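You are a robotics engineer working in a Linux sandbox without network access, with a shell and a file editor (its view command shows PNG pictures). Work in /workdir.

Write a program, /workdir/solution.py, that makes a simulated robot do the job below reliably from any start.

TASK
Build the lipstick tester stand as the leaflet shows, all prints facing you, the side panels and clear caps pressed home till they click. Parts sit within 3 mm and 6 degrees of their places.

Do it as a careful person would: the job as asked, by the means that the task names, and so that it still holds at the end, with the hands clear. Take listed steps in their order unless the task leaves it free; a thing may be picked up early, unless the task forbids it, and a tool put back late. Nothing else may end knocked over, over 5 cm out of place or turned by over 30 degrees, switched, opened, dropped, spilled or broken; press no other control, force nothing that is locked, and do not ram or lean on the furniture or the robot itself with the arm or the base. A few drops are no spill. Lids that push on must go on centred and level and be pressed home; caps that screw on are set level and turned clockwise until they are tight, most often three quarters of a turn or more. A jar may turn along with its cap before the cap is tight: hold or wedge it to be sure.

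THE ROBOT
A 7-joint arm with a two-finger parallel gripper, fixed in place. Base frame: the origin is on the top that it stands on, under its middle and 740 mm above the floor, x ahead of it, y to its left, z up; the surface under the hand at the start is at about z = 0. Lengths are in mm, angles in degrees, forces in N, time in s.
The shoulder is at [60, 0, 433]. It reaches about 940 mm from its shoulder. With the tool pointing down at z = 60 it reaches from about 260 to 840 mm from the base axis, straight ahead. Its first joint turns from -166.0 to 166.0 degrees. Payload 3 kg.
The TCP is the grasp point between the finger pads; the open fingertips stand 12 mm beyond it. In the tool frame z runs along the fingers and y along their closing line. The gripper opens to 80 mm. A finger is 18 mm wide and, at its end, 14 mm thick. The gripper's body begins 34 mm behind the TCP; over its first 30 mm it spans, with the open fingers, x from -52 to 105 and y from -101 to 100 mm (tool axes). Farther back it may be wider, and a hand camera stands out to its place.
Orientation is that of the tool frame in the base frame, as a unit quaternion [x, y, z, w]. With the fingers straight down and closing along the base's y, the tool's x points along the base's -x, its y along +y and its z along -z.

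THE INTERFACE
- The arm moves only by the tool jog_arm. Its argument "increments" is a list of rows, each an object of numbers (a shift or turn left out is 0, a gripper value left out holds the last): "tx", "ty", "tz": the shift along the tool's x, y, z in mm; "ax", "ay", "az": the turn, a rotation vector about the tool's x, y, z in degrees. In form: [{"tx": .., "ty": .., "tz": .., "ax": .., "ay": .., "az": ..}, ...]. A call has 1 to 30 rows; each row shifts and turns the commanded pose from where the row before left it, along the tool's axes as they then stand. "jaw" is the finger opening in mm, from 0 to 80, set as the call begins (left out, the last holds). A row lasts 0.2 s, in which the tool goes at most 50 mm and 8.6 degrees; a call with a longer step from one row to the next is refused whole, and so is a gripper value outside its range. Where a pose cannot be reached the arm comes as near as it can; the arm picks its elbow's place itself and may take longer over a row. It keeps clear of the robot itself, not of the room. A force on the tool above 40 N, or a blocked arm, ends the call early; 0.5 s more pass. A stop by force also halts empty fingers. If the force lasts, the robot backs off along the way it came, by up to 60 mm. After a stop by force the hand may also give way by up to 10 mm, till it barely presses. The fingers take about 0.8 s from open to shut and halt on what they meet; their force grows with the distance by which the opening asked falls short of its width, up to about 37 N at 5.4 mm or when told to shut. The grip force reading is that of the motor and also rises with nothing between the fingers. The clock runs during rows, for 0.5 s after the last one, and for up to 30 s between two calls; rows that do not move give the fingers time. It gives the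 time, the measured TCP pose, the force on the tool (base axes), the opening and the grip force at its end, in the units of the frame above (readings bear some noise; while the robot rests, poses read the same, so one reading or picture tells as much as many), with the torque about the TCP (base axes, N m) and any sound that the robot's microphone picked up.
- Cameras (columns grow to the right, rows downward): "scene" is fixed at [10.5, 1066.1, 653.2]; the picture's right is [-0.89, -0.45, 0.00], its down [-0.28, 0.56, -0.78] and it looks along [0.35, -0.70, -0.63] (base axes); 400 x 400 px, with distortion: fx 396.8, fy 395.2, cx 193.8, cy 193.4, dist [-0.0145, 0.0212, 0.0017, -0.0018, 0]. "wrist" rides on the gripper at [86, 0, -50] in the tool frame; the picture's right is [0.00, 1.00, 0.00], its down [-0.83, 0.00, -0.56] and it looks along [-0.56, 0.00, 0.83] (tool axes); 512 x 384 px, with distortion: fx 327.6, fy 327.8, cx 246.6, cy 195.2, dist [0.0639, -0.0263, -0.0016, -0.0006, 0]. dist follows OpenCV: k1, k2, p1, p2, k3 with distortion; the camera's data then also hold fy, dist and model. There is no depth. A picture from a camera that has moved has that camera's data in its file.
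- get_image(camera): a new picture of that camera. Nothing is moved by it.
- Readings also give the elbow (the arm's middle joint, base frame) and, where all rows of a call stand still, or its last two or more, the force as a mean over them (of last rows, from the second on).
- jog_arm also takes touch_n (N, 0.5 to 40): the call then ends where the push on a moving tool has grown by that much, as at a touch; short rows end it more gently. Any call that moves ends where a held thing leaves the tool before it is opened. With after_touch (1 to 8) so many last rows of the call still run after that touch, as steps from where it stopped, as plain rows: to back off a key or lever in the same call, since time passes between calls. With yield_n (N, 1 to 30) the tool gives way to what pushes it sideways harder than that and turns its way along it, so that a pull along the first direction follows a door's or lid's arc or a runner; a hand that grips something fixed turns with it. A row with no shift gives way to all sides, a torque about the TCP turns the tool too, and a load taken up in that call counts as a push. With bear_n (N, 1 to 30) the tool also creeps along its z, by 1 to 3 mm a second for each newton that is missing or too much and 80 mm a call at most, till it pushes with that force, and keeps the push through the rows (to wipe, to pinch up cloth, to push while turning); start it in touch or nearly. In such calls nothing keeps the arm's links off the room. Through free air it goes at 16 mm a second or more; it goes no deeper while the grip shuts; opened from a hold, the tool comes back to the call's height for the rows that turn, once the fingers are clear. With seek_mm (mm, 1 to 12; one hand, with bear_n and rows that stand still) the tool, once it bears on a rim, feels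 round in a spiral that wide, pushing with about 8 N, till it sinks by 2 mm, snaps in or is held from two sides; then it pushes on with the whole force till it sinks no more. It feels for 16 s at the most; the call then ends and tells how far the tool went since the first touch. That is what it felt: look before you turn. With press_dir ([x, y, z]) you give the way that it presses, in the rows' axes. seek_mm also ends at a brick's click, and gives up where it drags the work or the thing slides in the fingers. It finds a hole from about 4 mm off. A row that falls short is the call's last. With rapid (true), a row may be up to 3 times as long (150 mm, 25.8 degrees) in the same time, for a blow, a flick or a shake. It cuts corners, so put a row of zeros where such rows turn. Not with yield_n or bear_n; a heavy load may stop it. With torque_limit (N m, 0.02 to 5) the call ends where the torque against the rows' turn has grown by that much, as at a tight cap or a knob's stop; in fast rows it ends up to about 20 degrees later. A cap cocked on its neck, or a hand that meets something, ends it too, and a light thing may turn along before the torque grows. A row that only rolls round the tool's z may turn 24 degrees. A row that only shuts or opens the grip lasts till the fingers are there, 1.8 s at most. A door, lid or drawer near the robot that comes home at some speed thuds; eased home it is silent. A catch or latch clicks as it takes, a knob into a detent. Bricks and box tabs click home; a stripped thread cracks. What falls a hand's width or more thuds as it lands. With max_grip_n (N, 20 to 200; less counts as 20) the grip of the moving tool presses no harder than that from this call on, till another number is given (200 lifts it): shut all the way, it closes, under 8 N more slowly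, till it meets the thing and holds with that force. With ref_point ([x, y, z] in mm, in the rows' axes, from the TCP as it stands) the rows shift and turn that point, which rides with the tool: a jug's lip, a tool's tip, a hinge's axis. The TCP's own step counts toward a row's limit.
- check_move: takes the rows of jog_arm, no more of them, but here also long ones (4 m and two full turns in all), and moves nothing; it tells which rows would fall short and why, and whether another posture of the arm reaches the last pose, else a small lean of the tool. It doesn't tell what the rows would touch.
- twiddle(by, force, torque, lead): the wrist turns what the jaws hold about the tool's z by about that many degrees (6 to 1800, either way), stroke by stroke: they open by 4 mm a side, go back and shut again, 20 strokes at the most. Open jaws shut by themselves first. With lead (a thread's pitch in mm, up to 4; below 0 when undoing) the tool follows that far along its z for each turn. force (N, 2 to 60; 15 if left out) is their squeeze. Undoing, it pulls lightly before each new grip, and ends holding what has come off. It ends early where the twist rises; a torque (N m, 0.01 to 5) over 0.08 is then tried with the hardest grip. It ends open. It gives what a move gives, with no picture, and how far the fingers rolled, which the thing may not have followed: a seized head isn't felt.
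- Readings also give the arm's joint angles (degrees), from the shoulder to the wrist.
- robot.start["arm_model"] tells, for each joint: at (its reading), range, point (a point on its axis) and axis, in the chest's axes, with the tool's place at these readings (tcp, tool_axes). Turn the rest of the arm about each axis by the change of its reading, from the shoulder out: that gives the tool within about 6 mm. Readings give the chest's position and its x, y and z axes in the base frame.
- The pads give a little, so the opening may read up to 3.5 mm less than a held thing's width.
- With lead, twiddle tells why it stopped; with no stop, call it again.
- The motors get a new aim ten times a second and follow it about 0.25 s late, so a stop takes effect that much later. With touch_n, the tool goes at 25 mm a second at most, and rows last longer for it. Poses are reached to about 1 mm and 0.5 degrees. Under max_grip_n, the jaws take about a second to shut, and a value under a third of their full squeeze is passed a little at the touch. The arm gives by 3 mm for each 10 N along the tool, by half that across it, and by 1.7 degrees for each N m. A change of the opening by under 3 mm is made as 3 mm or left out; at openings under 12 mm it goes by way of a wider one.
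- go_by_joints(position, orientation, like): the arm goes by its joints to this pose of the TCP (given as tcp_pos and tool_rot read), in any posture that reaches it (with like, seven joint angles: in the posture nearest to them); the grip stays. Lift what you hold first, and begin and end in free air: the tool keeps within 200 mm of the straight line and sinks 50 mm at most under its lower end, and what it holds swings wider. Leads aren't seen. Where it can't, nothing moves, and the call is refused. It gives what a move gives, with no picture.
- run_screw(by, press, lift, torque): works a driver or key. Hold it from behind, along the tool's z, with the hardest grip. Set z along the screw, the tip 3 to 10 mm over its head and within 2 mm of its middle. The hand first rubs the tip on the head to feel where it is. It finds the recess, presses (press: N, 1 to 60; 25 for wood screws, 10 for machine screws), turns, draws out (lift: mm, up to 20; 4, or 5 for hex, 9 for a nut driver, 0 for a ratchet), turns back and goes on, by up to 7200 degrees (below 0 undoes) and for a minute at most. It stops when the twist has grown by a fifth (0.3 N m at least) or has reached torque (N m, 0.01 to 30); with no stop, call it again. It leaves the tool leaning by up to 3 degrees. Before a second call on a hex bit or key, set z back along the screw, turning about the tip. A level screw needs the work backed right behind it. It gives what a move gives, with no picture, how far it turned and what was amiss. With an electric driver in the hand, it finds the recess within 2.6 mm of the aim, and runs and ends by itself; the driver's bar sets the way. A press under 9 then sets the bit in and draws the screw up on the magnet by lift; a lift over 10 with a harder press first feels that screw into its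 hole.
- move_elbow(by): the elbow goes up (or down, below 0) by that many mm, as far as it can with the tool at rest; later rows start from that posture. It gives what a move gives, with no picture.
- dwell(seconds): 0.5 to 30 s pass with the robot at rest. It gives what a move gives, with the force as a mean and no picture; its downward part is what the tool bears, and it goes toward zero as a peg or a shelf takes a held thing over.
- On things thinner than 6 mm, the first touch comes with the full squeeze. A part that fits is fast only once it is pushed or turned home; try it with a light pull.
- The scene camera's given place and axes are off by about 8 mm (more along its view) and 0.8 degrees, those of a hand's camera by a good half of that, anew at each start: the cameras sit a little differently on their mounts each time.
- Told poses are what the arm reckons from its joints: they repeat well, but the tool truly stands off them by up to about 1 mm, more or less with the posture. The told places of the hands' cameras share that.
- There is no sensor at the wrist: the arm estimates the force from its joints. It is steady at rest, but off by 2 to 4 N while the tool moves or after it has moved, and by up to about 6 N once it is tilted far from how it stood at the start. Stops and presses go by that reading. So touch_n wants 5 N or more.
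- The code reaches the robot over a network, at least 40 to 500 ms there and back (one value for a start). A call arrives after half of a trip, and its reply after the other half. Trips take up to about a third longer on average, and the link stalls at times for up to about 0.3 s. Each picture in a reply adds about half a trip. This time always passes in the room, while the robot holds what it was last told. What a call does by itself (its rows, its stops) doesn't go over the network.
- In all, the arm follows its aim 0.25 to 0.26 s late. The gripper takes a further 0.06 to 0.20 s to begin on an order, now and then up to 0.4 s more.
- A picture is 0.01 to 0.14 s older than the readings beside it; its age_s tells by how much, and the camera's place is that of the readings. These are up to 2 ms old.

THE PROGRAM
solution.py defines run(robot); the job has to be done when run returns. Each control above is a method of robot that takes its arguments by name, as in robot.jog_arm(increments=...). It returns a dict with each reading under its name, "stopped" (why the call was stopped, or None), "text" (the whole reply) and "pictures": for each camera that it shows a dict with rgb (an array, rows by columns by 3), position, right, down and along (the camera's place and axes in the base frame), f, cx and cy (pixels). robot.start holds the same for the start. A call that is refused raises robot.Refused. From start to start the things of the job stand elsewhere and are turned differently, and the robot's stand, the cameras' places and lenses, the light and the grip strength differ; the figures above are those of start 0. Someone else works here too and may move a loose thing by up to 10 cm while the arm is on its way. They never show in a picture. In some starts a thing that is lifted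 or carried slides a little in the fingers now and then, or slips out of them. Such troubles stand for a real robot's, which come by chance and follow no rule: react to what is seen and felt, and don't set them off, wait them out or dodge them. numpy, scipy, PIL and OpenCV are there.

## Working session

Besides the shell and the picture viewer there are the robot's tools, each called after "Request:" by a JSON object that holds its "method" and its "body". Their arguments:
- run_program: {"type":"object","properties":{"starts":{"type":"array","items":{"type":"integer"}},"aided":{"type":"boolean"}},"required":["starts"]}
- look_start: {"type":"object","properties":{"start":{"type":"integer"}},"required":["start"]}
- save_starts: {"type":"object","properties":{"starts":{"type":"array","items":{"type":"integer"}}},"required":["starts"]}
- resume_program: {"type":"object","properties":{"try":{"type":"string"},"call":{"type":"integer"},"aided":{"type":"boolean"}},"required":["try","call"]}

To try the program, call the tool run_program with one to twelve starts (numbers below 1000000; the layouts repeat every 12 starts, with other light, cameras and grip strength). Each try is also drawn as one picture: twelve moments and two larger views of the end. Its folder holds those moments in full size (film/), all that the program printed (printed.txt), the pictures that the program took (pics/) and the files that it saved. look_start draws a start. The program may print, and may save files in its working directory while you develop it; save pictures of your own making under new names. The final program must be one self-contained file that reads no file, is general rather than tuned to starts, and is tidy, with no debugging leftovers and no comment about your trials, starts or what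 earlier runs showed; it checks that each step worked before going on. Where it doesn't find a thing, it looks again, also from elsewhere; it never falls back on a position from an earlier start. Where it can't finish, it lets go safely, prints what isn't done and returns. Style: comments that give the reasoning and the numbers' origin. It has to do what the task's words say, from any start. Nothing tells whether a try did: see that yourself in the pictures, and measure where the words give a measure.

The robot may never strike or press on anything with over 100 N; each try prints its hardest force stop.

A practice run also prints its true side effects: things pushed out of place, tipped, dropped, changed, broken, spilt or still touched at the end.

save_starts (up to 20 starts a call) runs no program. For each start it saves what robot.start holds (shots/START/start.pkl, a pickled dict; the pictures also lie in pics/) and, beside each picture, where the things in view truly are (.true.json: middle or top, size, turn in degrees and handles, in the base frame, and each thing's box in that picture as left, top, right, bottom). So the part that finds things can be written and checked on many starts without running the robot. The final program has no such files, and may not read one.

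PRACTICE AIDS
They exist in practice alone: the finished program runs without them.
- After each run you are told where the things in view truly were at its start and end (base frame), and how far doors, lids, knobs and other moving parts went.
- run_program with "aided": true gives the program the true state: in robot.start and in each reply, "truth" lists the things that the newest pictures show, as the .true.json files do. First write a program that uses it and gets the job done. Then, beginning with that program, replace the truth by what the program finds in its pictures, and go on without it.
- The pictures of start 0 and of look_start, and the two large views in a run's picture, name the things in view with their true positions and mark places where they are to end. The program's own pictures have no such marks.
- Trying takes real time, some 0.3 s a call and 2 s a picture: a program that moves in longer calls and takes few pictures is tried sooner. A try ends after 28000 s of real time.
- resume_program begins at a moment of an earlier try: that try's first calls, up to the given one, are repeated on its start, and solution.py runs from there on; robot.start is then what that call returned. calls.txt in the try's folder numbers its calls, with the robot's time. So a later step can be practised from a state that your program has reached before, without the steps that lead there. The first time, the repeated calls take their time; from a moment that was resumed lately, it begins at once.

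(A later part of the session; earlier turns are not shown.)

```bash
cd /workdir && cat src/d_eyes.py
```

```text
# ------------------------------------------------------------------ pictures

# Colours relative to the table's wood, which cancels the camera's cast: mean
# and spread of lightness, warmth and pinkness (see tones_of), measured on
# the parts. A second row is the same stuff in shade or at a glancing angle.
COLOURS = {
    'wood': [(.2, -.04, -.01, .16, .06, .028), (-.25, .07, -.005, .35, .06, .028)],
    'black': [(-1.1, -.255, .025, .28, .05, .025), (-1.2, 0, .02, .4, .12, .04)],
    'white': [(.41, -.295, -.005, .18, .045, .022), (.08, -.23, 0, .2, .04, .02)],
    'grey': [(-.07, -.335, .025, .3, .04, .02)],
    'clear': [(-.02, -.28, -.052, .16, .05, .017), (-.09, -.18, -.033, .17, .05, .017),
              (-.35, -.23, -.012, .17, .05, .014)],  # on the tray
    'pink': [(0, -.18, .105, .26, .06, .03)],
    'gold': [(-.58, .71, -.12, .22, .13, .055), (-.5, .49, -.03, .18, .12, .055)],
    'maroon': [(-.75, .07, .7, .28, .08, .16), (-.8, .16, .42, .3, .07, .16),
               (.1, -.2, .3, .22, .05, .12)],  # under glare
    'teal': [(-.34, -.21, -.21, .25, .075, .05)],
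    'violet': [(-.68, -.16, .31, .26, .08, .1), (-.72, -.38, .58, .22, .12, .13)],
    'cocoa': [(-.92, .25, .085, .24, .095, .045)],
    'sand': [(-.14, .07, .05, .17, .045, .02), (-.49, .155, .058, .17, .05, .022)],
    'ruby': [(-.78, .32, .52, .22, .08, .17), (-.6, .26, 1.02, .25, .08, .14)],
    'coral': [(-.55, .52, .26, .24, .13, .05)],
    'peony': [(-.42, -.035, .46, .24, .065, .1), (-.2, -.15, .58, .22, .06, .07)],
}


def tones_of(picture, wood):
    """Lightness, warmth and pinkness, as logarithms. Warmth runs from white to the wood's hue."""
    rgb = picture / wood + 0.06
    r, g, b = np.log(rgb).transpose(2, 0, 1)
    r = np.where(picture[..., 0] > 245, np.maximum(r, g + 0.55 * (g - b)), r)  # red is first to saturate
    return np.log(rgb.mean(2)), 0.5 * (r - g) + 0.87 * (g - b), 0.87 * (r - g) - 0.5 * (g - b)


def frame_of(picture):
    axes = np.array([picture['right'], picture['down'], picture['along']]).T
    return rigid(Rotation.from_matrix(axes).as_matrix(), picture['position'])


class Camera:
    """What is known of the hand camera."""

    def __init__(self, picture, tool):
        self.in_tool = inv(tool) @ frame_of(picture)
        self.slant = np.eye(4)  # how it truly sits, from where it is told to
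        self.wood = None  # the table's colour as it sees it


class View:
    """A picture of the hand camera, freed of its distortion."""

    def __init__(self, picture, camera, opening):
        self.camera, self.told = camera, frame_of(picture)
        self.wood = self.colours = None  # the likenesses, in bytes to save memory, and the wood they are reckoned by
        self.focal = np.array([picture['f'], picture['fy']])
        self.centre = np.array([picture['cx'], picture['cy']])
        K = np.vstack([np.c_[np.diag(self.focal), self.centre], [0, 0, 1]])
        size = picture['rgb'].shape[1::-1]
        x, y = cv2.initUndistortRectifyMap(K, np.array(picture['dist']), None, K, size, cv2.CV_32F)
        self.rgb = cv2.remap(picture['rgb'].astype(np.float32), x, y, cv2.INTER_CUBIC).clip(0, 255)
        hidden = ((x < 1) | (y < 1) | (x > size[0] - 2) | (y > size[1] - 2)).astype(np.uint8)
        for finger in np.split(fingers(opening), 2):
            for part in (finger[finger[:, 2] > -15], finger[finger[:, 2] < -7]):
                self.paint(hidden, apply(self.told @ inv(camera.in_tool), part))
        self.clear = 1 - cv2.dilate(hidden, np.ones((7, 7))).astype(np.float32)

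    def pose(self):
        return self.told @ self.camera.slant

    def eye(self):
        return self.pose()[:3, 3]

    def project(self, points):
        local = apply(inv(self.pose()), points)
        return local[..., :2] / np.maximum(local[..., 2:], 1e-3) * self.focal + self.centre

    def rays(self, pixels):
        flat = (pixels - self.centre) / self.focal
        return unit(np.concatenate([flat, np.ones_like(flat[..., :1])], -1)) @ self.pose()[:3, :3].T

    def paint(self, mask, points):
        """Mark the pixels that a convex body covers."""
        points = points[apply(inv(self.pose()), points)[:, 2] > 20]
        if len(points):
            cv2.fillConvexPoly(mask, cv2.convexHull(self.project(points).round().astype(np.int32)), 1)

    def uncovered(self, things):
        """1 where neither the fingers nor any of the things fill the picture."""
        mask = np.zeros(self.clear.shape, np.uint8)
        for thing in things:
            for solid in thing.solids:
                self.paint(mask, apply(thing.pose, solid.skin(50)))
        return self.clear * (1 - cv2.dilate(mask, np.ones((5, 5))))

    def tones(self):
        """The camera sets its exposure anew for each picture, so the wood in it is the measure of lightness."""
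        smooth = cv2.GaussianBlur(self.rgb, None, 0.7)
        light, warm, pink = tones_of(smooth[::4, ::4], self.camera.wood)
        wood = light[(abs(warm) < 0.13) & (abs(pink) < 0.04) & (light > -0.7)]
        exposure = np.percentile(wood, 60) - 0.09 if len(wood) > 0.02 * light.size else 0.0
        return tones_of(smooth, self.camera.wood * np.exp(exposure))

    def likeness(self, colour):
        """How well each pixel suits a colour, beside the colour that suits it best (0 to 1)."""
        if self.wood is not self.camera.wood:
            tones = self.tones()
            density = {name: sum(np.exp(-0.5 * sum(((t - m) / s) ** 2 for t, m, s in zip(tones, row, row[3:])))
                                 / (row[3] * row[4] * row[5]) for row in rows) for name, rows in COLOURS.items()}
            best = np.max([*density.values(), 2 * density['wood']], axis=0) + 1
            shares = {name: d / best for name, d in density.items()}
            shares['brown'] = np.maximum(shares['cocoa'], shares['sand'])
            shares['hole'] = np.clip((cv2.blur(tones[0], (41, 41)) - tones[0]) / 0.3, 0, 1)
            self.wood, self.colours = self.camera.wood, {name: np.uint8(255 * s + 0.5) for name, s in shares.items()}
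        return self.colours[colour] / np.float32(255)


def sample(image, pixels):
    """An image's values at any array of pixel positions; zero outside it."""
    flat = pixels.reshape(-1, 2).clip(-9, 9999).astype(np.float32)
    rows = np.resize(flat, (len(flat) // 1000 + 1, 1000, 2))  # remap wants a picture-sized map
    values = cv2.remap(image, rows, None, cv2.INTER_LINEAR)
    return values.reshape(-1, *image.shape[2:])[:len(flat)].reshape(pixels.shape[:-1] + image.shape[2:])


def wood_colour(views):
    """Under any cast the table is the warmest of the wide surfaces. So begin at the warm
    end of the pixels that are neither saturated nor dark, and move to the nearest peak."""
    rgb = np.vstack([cv2.blur(v.rgb, (3, 3))[::3, ::3][v.clear[::3, ::3] > 0] for v in views]) + 1
    rgb = rgb[(rgb.max(1) < 248) & (rgb[:, 1] > 50)]
    warmth = np.log(rgb[:, 0] / rgb[:, 2])
    peak = np.percentile(warmth, 90)
    for _ in range(3):
        peak = np.median(warmth[abs(warmth - peak) < 0.15])
    return np.median(rgb[abs(warmth - peak) < 0.15], axis=0)


# ------------------------------------------------------------------- fitting

def outline(thing, view, others):
    """Points of the thing, in its own frame, at which the picture should show
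    an edge; with their pixels, the outward normals there and the colour inside."""
    eye = view.eye()
    step = np.clip(norm(thing.middle() - eye) / 70, 1.5, 5)
    edges = [s.edges(apply(inv(thing.pose), eye), step) for s in thing.coloured]
    points, tangents = (np.vstack(a) for a in zip(*edges))
    colours = np.repeat([s.colour for s in thing.coloured], [len(p) for p, _ in edges])
    pixels = view.project(apply(thing.pose, points))
    along = view.project(apply(thing.pose, points + 0.1 * tangents)) - pixels
    normals = unit(along)[:, ::-1] * [1, -1]
    distance = norm(apply(thing.pose, points) - eye)
    names, own = np.array([s.colour for s in thing.looks]), []
    good = (sample(view.clear, pixels) > 0.99) & (norm(along) * distance > 0.2 * 0.1 * view.focal[0])
    for side in (-1, 1):
        depth, solid = thing.hit(eye, view.rays(pixels + side * 0.6 * normals))
        seen = np.where(np.isfinite(depth), names[solid], '')
        own.append(seen == colours)
        good &= (depth > distance - 6) & (seen != 'any')
    good &= own[0] != own[1]
    for other in others:
        if good.any() and other is not thing:
            good[good] = other.hit(eye, view.rays(pixels[good]))[0] > distance[good] - 1
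    normals *= np.where(own[0], 1, -1)[:, None]
    return points[good], pixels[good], normals[good], colours[good]


def find_edges(view, pixels, normals, colours, reach):
    """Along each normal, the offset to the likeliest edge, and the trust in it
    (0 to 1). An edge is a peak of the colour's slope, best with the right
    colour inside and another outside, and within about `reach` pixels."""
    steps = np.arange(-2 * reach - 3, 2 * reach + 3.1, 0.5)
    spots = pixels[:, None] + steps[:, None] * normals[:, None]
    rgb = sample(view.rgb, spots) / view.camera.wood
    slope = gaussian_filter1d(rgb, 1.4, axis=1, order=1)
    slope = norm(slope - 0.7 * slope.mean(2, keepdims=True))  # shadows change lightness more than hue
    own = np.zeros(slope.shape)
    for colour in set(colours):
        own[colours == colour] = sample(view.likeness(colour), spots[colours == colour])
    own = gaussian_filter1d(own, 1.5, axis=1)
    before, here, after = slope[:, 3:-5], slope[:, 4:-4], slope[:, 5:-3]
    trust = (here >= before) * (here > after) * here / (here + 0.01) * sample(view.clear, spots[:, 4:-4])
    trust *= 0.15 + 0.85 * np.maximum(own[:, :-8] - own[:, 8:], 0)
    offsets = steps[4:-4] + 0.25 * (before - after) / np.minimum(before - 2 * here + after, -1e-9)
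    best = np.arange(len(pixels)), np.argmax(trust * np.exp(-0.5 * (steps[4:-4] / reach) ** 2), axis=1)
    return offsets[best] * (trust[best] > 0), trust[best]


def fit(thing, views, others, leeway, frame, reaches=(8, 5, 3, 2, 1.5), slant_leeway=np.zeros(6)):
    """Move the thing till its outline lies on the pictures' edges. `leeway` is how
    far it may be off along and about the axes of `frame`, and `slant_leeway` the
    same for the camera on its mount. Gives the share of the outline that was found."""
    camera, start, slant = views[0].camera, thing.pose, views[0].camera.slant
    leeway = np.r_[leeway, slant_leeway]
    free = np.eye(12)[leeway > 0] * leeway

    def put(x):
        thing.pose = frame @ twist((x @ free)[:6]) @ inv(frame) @ start
        camera.slant = slant @ twist((x @ free)[6:])

    def misses(x):
        put(x)
        return np.concatenate([np.sum((view.project(apply(thing.pose, points)) - edges) * normals, 1)
                               for view, points, edges, normals, _ in found])

    x = np.zeros(len(free))
    for reach in reaches:
        found = []
        for view in views:
            points, pixels, normals, colours = outline(thing, view, others)
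            if len(points):
                offsets, trust = find_edges(view, pixels, normals, colours, reach)
                found.append((view, points, pixels + offsets[:, None] * normals, normals, trust))
        if not found:
            return 0.0
        trust, miss = np.concatenate([f[4] for f in found]), misses(x)
        J = np.array([misses(x + 0.01 * e) - miss for e in np.eye(len(x))]).T * 100
        step = np.zeros(len(x))
        for _ in range(6):  # Cauchy weights let stray edges count for little
            weights = trust / (reach ** 2 + (2.5 * (miss + J @ step)) ** 2) * 1.5
            step = -np.linalg.solve(J.T @ (J * weights[:, None]) + np.eye(len(x)), J.T @ (weights * miss) + x)
        x += step
        miss = misses(x)
    return np.sum(trust * np.exp(-0.5 * miss ** 2)) / (len(trust) + 10)


def is_seen(points, view, others):
    """For each point, if it is in the picture and neither the fingers nor the others hide it."""
    pixels = view.project(points)
    seen = sample(view.clear, pixels) > 0.99
    for other in others:
        seen &= other.hit(view.eye(), view.rays(pixels))[0] > norm(points - view.eye()) - 2
    return seen


def cap_facing(cap, view, others):
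    """Evidence that a lying cap's top is where its pose says, and not its mouth.
    Seen at a slant, a lid is darker than its rim and a mouth lighter, and through
    a mouth the wood looks warmer. The weights are fitted on pictures of caps."""
    eye = apply(inv(cap.pose), view.eye())
    up, a = unit(eye * (X + Y)), np.radians(np.linspace(-45, 45, 13))[:, None]
    near, far = (43.8, 0) if eye[2] > 21.9 else (0, 43.8)
    evidence, tones = -0.38, view.tones()
    for z, side, tone, weight in ((near, 1, 0, -12.7), (far, -1, 1, 18.0), (far, 1, 1, 5.4)):
        arc = side * np.cos(a) * up + np.sin(a) * np.cross(Z, up)
        points = apply(cap.pose, z * Z + np.array([5, 5.8, 6.6, 7.4, 9, 9.5, 10])[:, None, None] * arc)
        if is_seen(points, view, others).mean() < 0.8:
            return 0.0
        values = sample(tones[tone], view.project(points))
        evidence += weight * np.median(values[:4].mean(0) - values[4:].mean(0))  # the median drops highlights
    return evidence * np.sign(near - far)


def bar_facing(bar, view, others):
    """Evidence that a bar's three colour swatches are on its front. Their hue
    differs from the bar's by 0.18 or more; a bare side varies by under 0.05."""
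    side = unit(apply(inv(bar.pose), view.eye()))[1]
    points = apply(bar.pose, [[(x + d, 17 * np.sign(side), 9) for d in (-27, -8, 0, 8, 27)] for x in (-55, 0, 55)])
    hues = sample(np.dstack(view.tones()[1:]), view.project(points))
    contrast = norm(hues[:, 1:4].mean(1) - hues[:, ::4].mean(1))[is_seen(points, view, others).all(1)]
    if abs(side) < 0.3 or len(contrast) < 2:
        return 0.0
    return -np.sign(side) * (2.0 if np.median(contrast) > 0.1 else -0.6)


def panel_facing(panel, view, others):
    """Evidence that a panel's tall end is where its pose says: more of its outline is found that way."""
    right, wrong = (fit(Thing('panel', pose), [view], others, [2, 2, 0, 0, 0, 2], shift(*panel.middle()), (3, 2, 1.5))
                    for pose in (panel.pose, flipped(panel)))
    return 10 * (right - wrong)


def shade_suits(lipstick, views, others):
    """For each of the shades, how well it suits a lipstick's base and bullet."""
    points = apply(lipstick.pose, np.vstack([solid.skin(4) for solid in lipstick.solids[::2]]))
    spots = [view.project(points[is_seen(points, view, others)]) for view in views]
    return [np.log(np.concatenate([sample(view.likeness(shade), s) for view, s in zip(views, spots)]) + 0.02).mean()
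            for shade in SHADES]


# ----------------------------------------------------------------- searching

class Matcher:
    """Rates poses of a kind of thing by how much of its colours they explain."""

    def __init__(self, kind, views, known):
        self.thing = Thing(kind, shift())
        solids = self.thing.coloured
        step = max(8, np.sqrt(sum(np.prod(np.sort(s.half)[1:]) for s in solids) / 8))
        parts = []
        for solid in solids:
            points, areas = solid.patches(step)
            bare = np.min([s.distance(points + 0.05 * unit(areas)) for s in self.thing.looks], axis=0) > 0
            bare &= norm(areas) > 5
            parts.append((points[bare], areas[bare], [solid.colour] * bare.sum()))
        self.points, self.areas, self.colours = (np.concatenate(a) for a in zip(*parts))
        self.views = views
        self.evidence = [{colour: self.votes(view, colour) * mask for colour in np.unique(self.colours)}
                         for view, mask in ((view, view.uncovered(known)) for view in views)]

    def votes(self, view, colour):
        """How much each pixel speaks for a colour, or against it."""
        likeness = view.likeness(colour)
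        if self.thing.kind in ('cap', 'white', 'grey'):  # a patch far wider than these is the floor or a counter
            half = int(3.6 * self.thing.solids[0].half[1] * view.focal[0] / view.eye()[2])
            likeness = likeness - cv2.medianBlur(np.uint8(255 * likeness), 2 * min(half, 120) + 1) / np.float32(255)
        return likeness - (0.1 if colour == 'gold' else 0.35)  # gold mirrors, so that little of it need look so

    def score(self, poses):
        """The area, as the cameras see it, that has the right colour, less that which hasn't. The
        measure is the thing's mean silhouette, which is a quarter of its surface."""
        totals = {colour: np.zeros(len(poses)) for colour in self.evidence[0]}
        for view, evidence in zip(self.views, self.evidence):
            shown = np.maximum(unit(apply(inv(poses), view.eye()[None])[:, 0] - self.points.mean(0)) @ self.areas.T, 0)
            pixels = view.project(apply(poses, self.points))
            for colour, image in evidence.items():
                mine = self.colours == colour
                totals[colour] += np.sum(shown[:, mine] * sample(image, pixels[:, mine]), 1)
        if 'gold' in totals:  # a lipstick needs both its colours, for wood in shade looks like sand
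            totals = {'both': 2.3 * np.sqrt(np.prod(np.maximum(list(totals.values()), 0), axis=0))}
        return 4 * sum(totals.values()) / norm(self.areas).sum()

    def guesses(self, rests, count, random):
        """Rest poses, turned at random and slid along the table till a patch lies on a pixel of its colour."""
        guesses = []
        for view, evidence in zip(self.views, self.evidence):
            for colour, image in evidence.items():
                pixels = np.argwhere(image > 0.2)[:, ::-1]
                if len(pixels):
                    n = count // (len(self.views) * len(evidence))
                    rays = view.rays(random.choice(pixels, n) + 0.0)
                    poses = twists(random.uniform(-180, 180, (n, 1)) * np.eye(6)[5]) @ random.choice(rests, n)
                    patch = apply(poses, random.choice(self.points[self.colours == colour], (n, 1)))[:, 0]
                    seen = view.eye() + rays * ((patch[:, 2] - view.eye()[2]) / rays[:, 2])[:, None]
                    poses[:, :3, 3] += seen - patch
                    guesses.append(poses[rays[:, 2] < -0.3])
        return np.concatenate(guesses + [np.zeros((0, 4, 4))])

    def climb(self, poses, leeway, random, rounds=10, tries=30):
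        """Improve each pose by random steps, ever smaller, about the thing's middle."""
        for k in range(rounds):
            steps = random.normal(size=(len(poses), tries, 6)) * leeway * 0.75 ** k
            steps[:, 0] = 0
            middles = apply(poses, Z[None] * self.thing.height / 2)
            moves = twists(steps.reshape(-1, 6)).reshape(len(poses), tries, 4, 4)
            moves[..., :3, 3] += middles - (moves[..., :3, :3] @ middles[..., None])[..., 0]
            trials = moves @ poses[:, None]
            scores = self.score(trials.reshape(-1, 4, 4)).reshape(len(poses), tries)
            poses = trials[np.arange(len(poses)), scores.argmax(1)]
        return poses

    def distinct(self, poses, scores, count):
        """The best poses, leaving out those that are much like a better one."""
        size = self.thing.solids[0].half * (not self.thing.round)
        ends = apply(poses, [size * (X + Y), -size * (X + Y) + self.thing.height * Z])
        free, chosen = scores > 0, []
        while free.any() and len(chosen) < count:
            chosen.append(np.argmax(np.where(free, scores, -1)))
            free &= norm(ends - ends[chosen[-1]]).max(1) > 18 + size.max() / 4
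        return poses[chosen]
```

```bash
cd /workdir && cat src/e_scout.py
```

```text
# ------------------------------------------------------------------- looking

SUPPORTS = ('plinth', 'tray', 'rack')
FACING = {'cap': cap_facing, 'white': bar_facing, 'grey': bar_facing, 'panel': panel_facing}
# The kit; big things come first, since what they cover is left out of later searches.
KIT = ('card', 'panel', 'panel', 'tray', 'white', 'grey', 'pot', 'peony', 'coral', 'ruby', 'violet', 'cocoa', 'sand',
       *['cap'] * 6)
FOUND = 0.16  # share of an outline: true ones get 0.25 to 0.75, chance fits about 0.1


class Scout:
    """Takes the pictures, and keeps the arm's list of things true."""

    def __init__(self, arm):
        self.arm, self.random = arm, arm.random
        self.camera = Camera(arm.robot.start['pictures']['wrist'], arm.pose)
        self.plinth = None
        self.table = np.zeros((0, 2), np.float32)  # the corners of the wood seen so far
        self.slots = []  # where the panels stood in the rack
        self.ghosts = []  # what was taken for a part, but wasn't there at a close look

    def snap(self):
        return View(self.arm.robot.get_image(camera='wrist')['pictures']['wrist'], self.camera, self.arm.width)

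    def look(self, target, distance, tilts=(0, 25), sides=None, subject=None, unlike=()):
        """Picture a point from about `distance`, tilted from the vertical within
        `tilts`, from one of the headings `sides`. Of many such places the easiest
        is taken that shows the subject and differs from the views `unlike`."""
        arm, draw = self.arm, self.random.uniform
        for slack in (0, 1, 2):
            count = 120
            side = draw(0, 360, count) if sides is None else self.random.choice(sides, count)
            side = side + draw(-15, 15, count) * (1 + slack)
            tilt = draw(tilts[0] - 8 * slack, tilts[1] + 8 * slack, count)
            roll, far = self.random.normal(0, 40 + 30 * slack, count), draw(1, 1.3 + 0.3 * slack, count)
            cameras = np.array([shift(*target) @ hand_down(s + 180, t) @ turn('z', r + 90) @ shift(z=-distance * f)
                                for s, t, r, f in zip(side, tilt, roll, far)])
            tools, eyes = cameras @ inv(self.camera.in_tool), cameras[:, :3, 3]
            q, cost = arm.kin.postures(tools)
            cost += 8 * (far - 1) + np.abs(q - arm.q).max(1) / 60
            for view in unlike:
                cost += 6 * np.exp(-(norm(eyes - view.eye()) / (0.6 * distance)) ** 2)
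            best = [k for k in np.argsort(cost)[:30] if np.isfinite(cost[k])]
            if best:
                best = [k for k, room in zip(best, arm.path_room(q[best])) if room > 20][:12]
            for k in sorted(best, key=lambda k: cost[k] + 15 * self.hidden(subject, eyes[k]))[:2]:
                try:
                    arm.travel(tools[k], q[k])
                except NoWay:
                    continue
                return self.snap()
        raise NoWay('there is no place to look from')

    def hidden(self, thing, eye):
        """The share of a thing that others hide from a point."""
        if thing is None:
            return 0.0
        points = apply(thing.pose, thing.skin(max(thing.solids[0].half) / 1.5))
        nearest = np.min([t.hit(eye, unit(points - eye))[0] for t in self.arm.bodies([thing])], axis=0)
        return np.mean(nearest < norm(points - eye) - 2)

    def spread_table(self, views):
        """Add the wood in the views to the table's outline."""
        cells = np.stack(np.meshgrid(*[np.arange(-1100, 1100, 8.0)] * 2, [0]), -1)[:, :, 0]
        wood = np.max([sample(v.likeness('wood') * v.clear, v.project(cells)) for v in views], axis=0) > 0.3
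        wood = cv2.morphologyEx(wood.astype(np.uint8), cv2.MORPH_OPEN, np.ones((7, 7))) > 0
        corners = np.vstack([self.table, cells[wood][:, :2].astype(np.float32)])
        self.table = cv2.convexHull(corners)[:, 0] if len(corners) else corners

    def learn_table(self, views):
        """Take the table's colour and outline afresh from the views."""
        self.camera.wood, self.table = wood_colour(views), self.table[:0]
        self.spread_table(views)

    def inland(self, points):
        """How far points are inside the table's outline."""
        if len(self.table) < 3:
            return np.full(len(points), -np.inf)
        inward = unit(np.roll(self.table, -1, 0) - self.table)[:, ::-1] * [-1, 1]
        return np.min(points[:, :2] @ inward.T - np.sum(self.table * inward, 1), axis=1)

    def ground(self, points):
        """The height of whatever lies under each point."""
        heights = [t.height * (t.distance(points * (X + Y) + Z) < 0) for t in self.arm.things if t.kind in SUPPORTS]
        return np.max(heights + [np.zeros(len(points))], axis=0)

    def rests(self, kind, fallen):
        """The poses, but for place and heading, in which a thing may stand or have fallen."""
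        poses = resting_poses(Thing(kind, shift()))
        usual = {'leaflet': [shift(z=6) @ turn('x', -30)], 'card': [shift(z=4)], 'panel': [shift(z=16)],  # in the rack
                 'cap': poses[1:] * 3 + [shift(), shift(z=5)]}  # or in a hole of the tray
        if not fallen:
            return np.array(usual.get(kind, [shift()]))
        levels = [0, 0] + [t.height for t in self.arm.things if t.kind in SUPPORTS]
        return np.array([raised(pose, level) for pose in poses for level in levels] + usual.get(kind, []))

    def leeway(self, thing):
        """The directions in which a thing's pose is open, and the frame that they are in."""
        if thing.kind == 'card' and not thing.askew:  # it may lean a little about its foot
            return np.array([1, 0.3, 0, 3, 0, 0.3] if thing.seat else [4, 4, 0, 1, 0, 4]), thing.pose
        spins = not thing.round or abs(thing.pose[2, 2]) < 0.9
        return np.array([4, 4, 4, 6, 6, 6] if thing.askew else [4, 4, 0, 0, 0, 6 * spins]), shift(*thing.middle())

    def refine(self, thing, views):
        return fit(thing, views, self.arm.bodies(), *self.leeway(thing))

    def search(self, kind, views, rests, fallen=False, askew=False, near=None):
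        """The likeliest thing of a kind that is not yet known, and the share of its outline.
        It is rated by outline and colour. True ones rate 0.06 to 3; among the
        many poses of a fallen thing, some rate up to 0.035 by chance."""
        known, solid = self.arm.bodies(), [t for t in self.arm.obstacles() if t.kind != 'unseen']
        ghosts = [t for t in self.ghosts if t.kind == kind]
        matcher = Matcher(kind, views, [t for t in known if t.kind not in SUPPORTS] + ghosts)
        corners = matcher.thing.skin(1e3)

        def possible(poses):
            middles = apply(poses, Z[None] * matcher.thing.height / 2)[:, 0]
            good = (self.inland(middles) > -25 * fallen) & (room_around(middles[:, None], solid) > 1)
            if self.plinth:  # the kit's patch, and the 10 cm that a thing may be moved
                good &= (np.abs(apply(inv(self.plinth.pose), middles)[:, :2] - [-40, -90]) < [500, 420]).all(1)
            if near is not None:
                good &= norm((middles - near)[:, :2]) < 150
            lowest = apply(poses, corners)[..., 2].min(1)  # the rack holds a panel 16 mm up
            return poses[good & (lowest > -4) & (lowest < np.maximum(self.ground(middles) + 6 + 75 * askew, 17))]

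        poses = possible(matcher.guesses(rests, 20000 if askew else 5000, self.random))
        step = 4 + matcher.thing.solids[0].half.max() / 5
        for count in (40 if askew else 14, 6):
            if len(poses):
                poses = matcher.distinct(poses, matcher.score(poses), count)
            if len(poses):
                poses = possible(matcher.climb(poses, np.array([step, step, step * askew, 20 * askew, 20 * askew, 20]),
                                               self.random))
        if kind == 'tray' and len(poses):  # its holes match as well one row off, or crosswise
            jumps = [shift(25.75 * i, 25.75 * j) @ turn('z', 90 * (i % 2))
                     for i in range(-4, 5) for j in range(-4, 5) if (i + j) % 2 == 0]
            poses = (poses[:, None] @ np.array(jumps)).reshape(-1, 4, 4)
        best, rating, share = None, 0.035 * fallen, 0.0
        supports = [t for t in known if t.kind != 'leaflet']  # its pictures of the parts would seem to lie on it
        for pose in matcher.distinct(poses, matcher.score(poses), 4) if len(poses) else []:
            thing = Thing(kind, pose, 1.0)
            thing.askew = askew
            found = fit(thing, views, known, *self.leeway(thing), reaches=(5, 3, 2, 1.5))
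            new, points = found ** 2 * matcher.score(thing.pose[None])[0], apply(thing.pose, thing.skin(8))
            afloat = askew and min(points[:, 2].min(), room_around(points[None], supports)[0]) > 6
            if new > rating and not afloat:
                best, rating, share = thing, new, found
        return best, share

    def calibrate(self, plinth, views):
        """Fit the camera's seat on its mount (off by some 5 mm and half a degree) along with the plinth."""
        return fit(plinth, views, self.arm.bodies(), [10, 10, 0, 0, 0, 4], plinth.pose,
                   reaches=(10, 8, 6, 4, 3, 2, 1.5, 1.5), slant_leeway=[5, 5, 5, 0.5, 0.5, 0.5])

    def find_plinth(self):
        """Look round from high up, beginning where the hand is. The hand keeps
        to the near side of what it looks at, since there is a wall somewhere beyond."""
        views, self.camera.slant = [], np.eye(4)
        for swing in heading(self.arm.pose[:3, 3]) + np.array([0, 35, -35, 70, -70, 15, -15, 105, -105]):
            views.append(self.look(apply(turn('z', swing), [540, 0, 0]), 470, (5, 20), [swing + 180]))
            self.learn_table(views)
            plinth, share = self.search('plinth', views[-3:], self.rests('plinth', False))
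            if share < 0.1:
                continue
            for side in heading(-plinth.middle()) + np.array([-60, 60]):  # glare spoils any single view
                views.append(self.look(plinth.middle(), 450, (12, 25), [side]))
            self.learn_table(views)
            plinth, _ = self.search('plinth', views[-3:], self.rests('plinth', False))
            # A black thing of another size fits only with the camera far off its mount.
            if plinth and self.calibrate(plinth, views[-3:]) > 0.35 and norm(self.camera.slant[:3, 3]) < 20:
                if plinth.pose[:2, 1] @ plinth.pose[:2, 3] < 0:  # its front is to the robot
                    plinth.pose = flipped(plinth)
                plinth.margin = 0.0
                return plinth, views[-3:]
            self.camera.slant = np.eye(4)
        raise Trouble('the plinth is not to be seen')

    def overview(self, distance=460, jitter=0):
        """Pictures that cover the kit's patch, each part of it from two places or more."""
        places = np.array([(270, 40), (150, -280), (-110, -300), (-330, -240), (-320, 70), (-60, 90)])
        places = places + self.random.uniform(-jitter, jitter, places.shape)
        views = [self.look(apply(self.plinth.pose, [*place, 0]), distance) for place in places]
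        self.spread_table(views)
        return views

    def find_tall_things(self, views, wall):
        """Add the leaflet, the rack with its load, and the keep-outs round the kit's patch."""
        stand, found = self.plinth.pose, []
        for kind in ('leaflet', 'panel', 'panel'):
            found.append(self.find(kind, views) or self.find(kind, self.overview(jitter=90)))
            if not found[-1]:
                raise Trouble(f'the {kind} is not to be seen')
        leaflet, left, right = sorted(found, key=lambda t: (t.kind, t.middle() @ stand[:3, 0]))
        leaflet.margin = 4.0
        # The rack holds the panels 80 mm apart and the card 107 mm behind them.
        # From above the card is a mere line, so look at its front.
        rack = shift(*(left.middle() + right.middle())[:2] / 2) @ turn('z', heading(right.middle() - left.middle()))
        card = Thing('card', rack @ shift(0, 107, 4), 1.0)
        card.views = views
        for side in heading(-rack[:, 1]) + np.array([-25, 25]):
            views.append(self.look(apply(rack, [0, 50, 60]), 400, (25, 40), [side]))
        if abs(norm(right.middle() - left.middle()) - 80) > 8 or self.refine(card, views[-2:]) < FOUND:
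            raise Trouble('the card is not to be seen')
        # The table's left edge is square to the heading in which the wood ends soonest.
        turns = [stand @ turn('z', a) for a in range(165, 196)]
        ends = [((self.table - stand[:2, 3]) @ T[:2, 0]).max() for T in turns]
        edge, foot = turns[np.argmin(ends)], leaflet.pose[:2, 3]
        # The wall is where the wood ends, beyond the easel's foot, unless it looks like wood itself.
        depth = ((foot - self.table) @ edge[:2, 1]).max()
        wall.pose = shift(*foot) @ turn('z', heading(-edge[:, 0])) @ shift(y=depth - 20 if 205 < depth < 280 else 185)
        self.arm.things += [card, Thing('rack', rack), Thing('goods', edge @ shift(min(ends) + 60)),
                            Thing('easel', shift(*foot) @ turn('z', heading(leaflet.pose[:, 0])), 5),
                            Thing('sign', stand @ shift(490, 100))]

    def survey(self):
        """Find the plinth, calibrate the camera on it and find all else."""
        unseen = Thing('unseen', shift(z=285))  # the leaflet's top is 270 mm up
        things = self.arm.things = [t for t in self.arm.things if t.kind in ('mount', 'pole', 'column')] + [unseen]
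        self.arm.jog(raised(self.arm.pose, max(330 - self.arm.pose[2, 3], 0)))  # the fingertips over it too
        self.plinth = None
        self.plinth, views = self.find_plinth()
        wall = Thing('wall', self.plinth.pose @ shift(y=270))  # it is some 350 mm behind, and a little askew
        things += [self.plinth, wall]
        views += self.overview()
        self.learn_table(views)
        self.find_tall_things(views, wall)
        unseen.pose = shift(z=105)  # over the panels in their rack
        for side in heading(self.plinth.pose[:, 0]) + np.array([-90, 0, 180]):
            views.append(self.look(self.plinth.middle(), 280, (15, 30), [side], self.plinth))
        self.calibrate(self.plinth, views)
        for thing in things:
            if thing.kind in ('leaflet', 'panel', 'card'):
                self.refresh(thing, views, FOUND)
        self.slots = [t.pose for t in things if t.kind == 'panel']
        for attempt in range(3):
            for kind in dict.fromkeys(KIT):
                while self.missing(kind) and self.find(kind, views, fallen=attempt > 0):
                    pass
            if attempt == 2 or not any(self.missing(kind) for kind in KIT):
                break
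            views = self.overview(360, 90)
        things.remove(unseen)

    def missing(self, kind):
        return KIT.count(kind) > sum(t.kind == kind for t in self.arm.things)

    def find(self, kind, views, fallen=False):
        """Add a thing of that kind to the list, if the views show one more."""
        rests = self.rests(kind, fallen)
        thing, share = self.search(kind, views, rests, fallen)
        for tilt in (6, 20, 60) * fallen:  # it may lie on anything, and lean by about so much
            if share < 0.4:
                tilts = twists(self.random.normal(0, [0, 0, 0, tilt, tilt, 0], (400, 6)))
                poses = tilts @ self.random.choice(rests, 400)
                poses[:, 2, 3] += self.random.uniform(-15, 90, 400)
                leaning, more = self.search(kind, views, poses, fallen, askew=True)
                if more > share * (1 if thing and thing.askew else 1.3):
                    thing, share = leaning, more
        if share < FOUND:
            return None
        thing.views = views
        self.arm.things.append(thing)
        if kind in SHADES:
            thing.suits = shade_suits(thing, views, self.arm.bodies())
            self.share_out_shades()
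        return thing

    def share_out_shades(self):
        """Give the loose lipsticks the shades that suit them best in all, no two the same."""
        lipsticks = [t for t in self.arm.things if t.kind in SHADES]
        suits = [100 * (np.array(SHADES) == t.kind) if t.seat else t.suits for t in lipsticks]
        for lipstick, k in zip(lipsticks, linear_sum_assignment(suits, maximize=True)[1]):
            lipstick.take_for(SHADES[k])

    def find_again(self, kind, places):
        """Look for a thing round the places where it was last, then all over the table."""
        for place in places:
            views = []
            for _ in range(3):
                views.append(self.look(place * (X + Y), 330, (10, 35), unlike=views))
            thing = self.find(kind, views, fallen=True)
            if thing:
                return thing
        for distance in (460, 360):
            thing = self.find(kind, self.overview(distance, 70), fallen=True)
            if thing:
                return thing
        self.ghosts = []
        raise Trouble(f'the {kind} is not to be seen')

    def inspect(self, thing):
        """Measure a loose thing from close by, and find out which way round it is. Gives the views."""
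        distance = 170 + 0.9 * thing.solids[0].half.max() + 70 * (thing.kind == 'card')
        tilts, sides = (15, 35), None
        standing = thing.round and abs(thing.pose[2, 2]) > 0.7  # only the touch tells if a cap is on its lid
        asks = thing.kind in FACING and not thing.sure and not standing
        if thing.kind == 'card':
            sides = [heading(-thing.pose[:, 1])]
        elif thing.kind == 'panel' or asks:  # a panel shows its steps, a bar its print, a cap its ends
            axis = thing.pose[:3, {'panel': 0, 'cap': 2}.get(thing.kind, 1)]
            tilts = (42, 52) if thing.kind == 'cap' else (30, 42)
            sides = [heading(axis), heading(-axis)] if abs(axis[2]) < 0.8 else None
        views, before = [], thing.pose
        for _ in range(4):
            try:
                views.append(self.look(thing.middle(), distance, tilts, sides, thing, views))
            except NoWay:
                self.ghosts.append(thing)  # no part lies where the arm can't even look at it
                raise Lost(thing, []) from None
            if self.refine(thing, views) < FOUND:
                thing.pose = before
                if len(views) > 1:
                    if thing.steady:  # it has been taken for a part twice
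                        self.ghosts.append(thing)
                    raise Lost(thing)
                continue
            if asks:
                evidence = sum(FACING[thing.kind](thing, v, self.arm.bodies([thing])) for v in views)
                if abs(evidence) < 0.9 and len(views) < 4:
                    continue
                if evidence < 0:
                    thing.pose = flipped(thing)
                    self.refine(thing, views)
                thing.sure, asks = abs(evidence) > 0.5, False
            if len(views) >= (3 if thing.askew else 1 if thing.round else 2):
                break
        thing.margin = 0.0
        for other in self.arm.obstacles([thing]):  # the hand will pass close to its neighbours
            if other.margin and other.kind in KIT and other.distance(thing.middle()) < 120:
                self.refresh(other, other.views + views)
        return views

    def refresh(self, thing, views, least=0.35):
        """Take a better pose from the views, if they show that share of the outline."""
        before, old = thing.pose, thing.middle()
        share = self.refine(thing, views)
        if share > least + 0.02 * norm(thing.middle() - old):
            return True
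        thing.pose = before
        return False

    def check_stand(self, subject=None, unlike=()):
        """Measure the plinth anew, since it is loose; the fitted parts go along. Gives the view."""
        plinth, views = self.plinth, []
        while len(views) < 5:
            front, before = heading(-plinth.pose[:, 1]), plinth.pose
            target = (plinth.middle() + (subject or plinth).middle()) / 2
            far = 290 + 30 * len(views) + 6 * self.arm.sag()  # a held card needs 150 mm more
            views.append(self.look(target, far, (15, 35), front + np.array([-30, 0, 30]), subject, [*unlike, *views]))
            if self.refresh(plinth, views[-1:], 0.4):
                change = untwist(inv(before) @ plinth.pose)
                if norm(change[:2]) < 1.5:  # within the scatter of single views, so average
                    plinth.pose = before @ twist(change / 2)
            elif len(views) > 1:
                fitted = [t for t in self.arm.things if t.seat or t is plinth]
                self.arm.things = [t for t in self.arm.things if t not in fitted]
                moved, share = self.search('plinth', views, self.rests('plinth', False), near=plinth.middle())
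                self.arm.things += fitted
                if share < 0.35:
                    continue
                plinth.pose = moved.pose if moved.pose[:2, 0] @ before[:2, 0] > 0 else flipped(moved)
            else:
                continue
            for thing in self.arm.things:
                if thing.seat:
                    thing.pose = plinth.pose @ thing.seat.pose
            return views[-1]
        raise Trouble('the plinth is not to be seen')

    def stand_back(self):
        """Take the hand well clear of everything, to where it sees the stand's front."""
        self.look(self.plinth.middle() + 70 * Z, 400, (25, 35), [heading(-self.plinth.pose[:, 1])])
```

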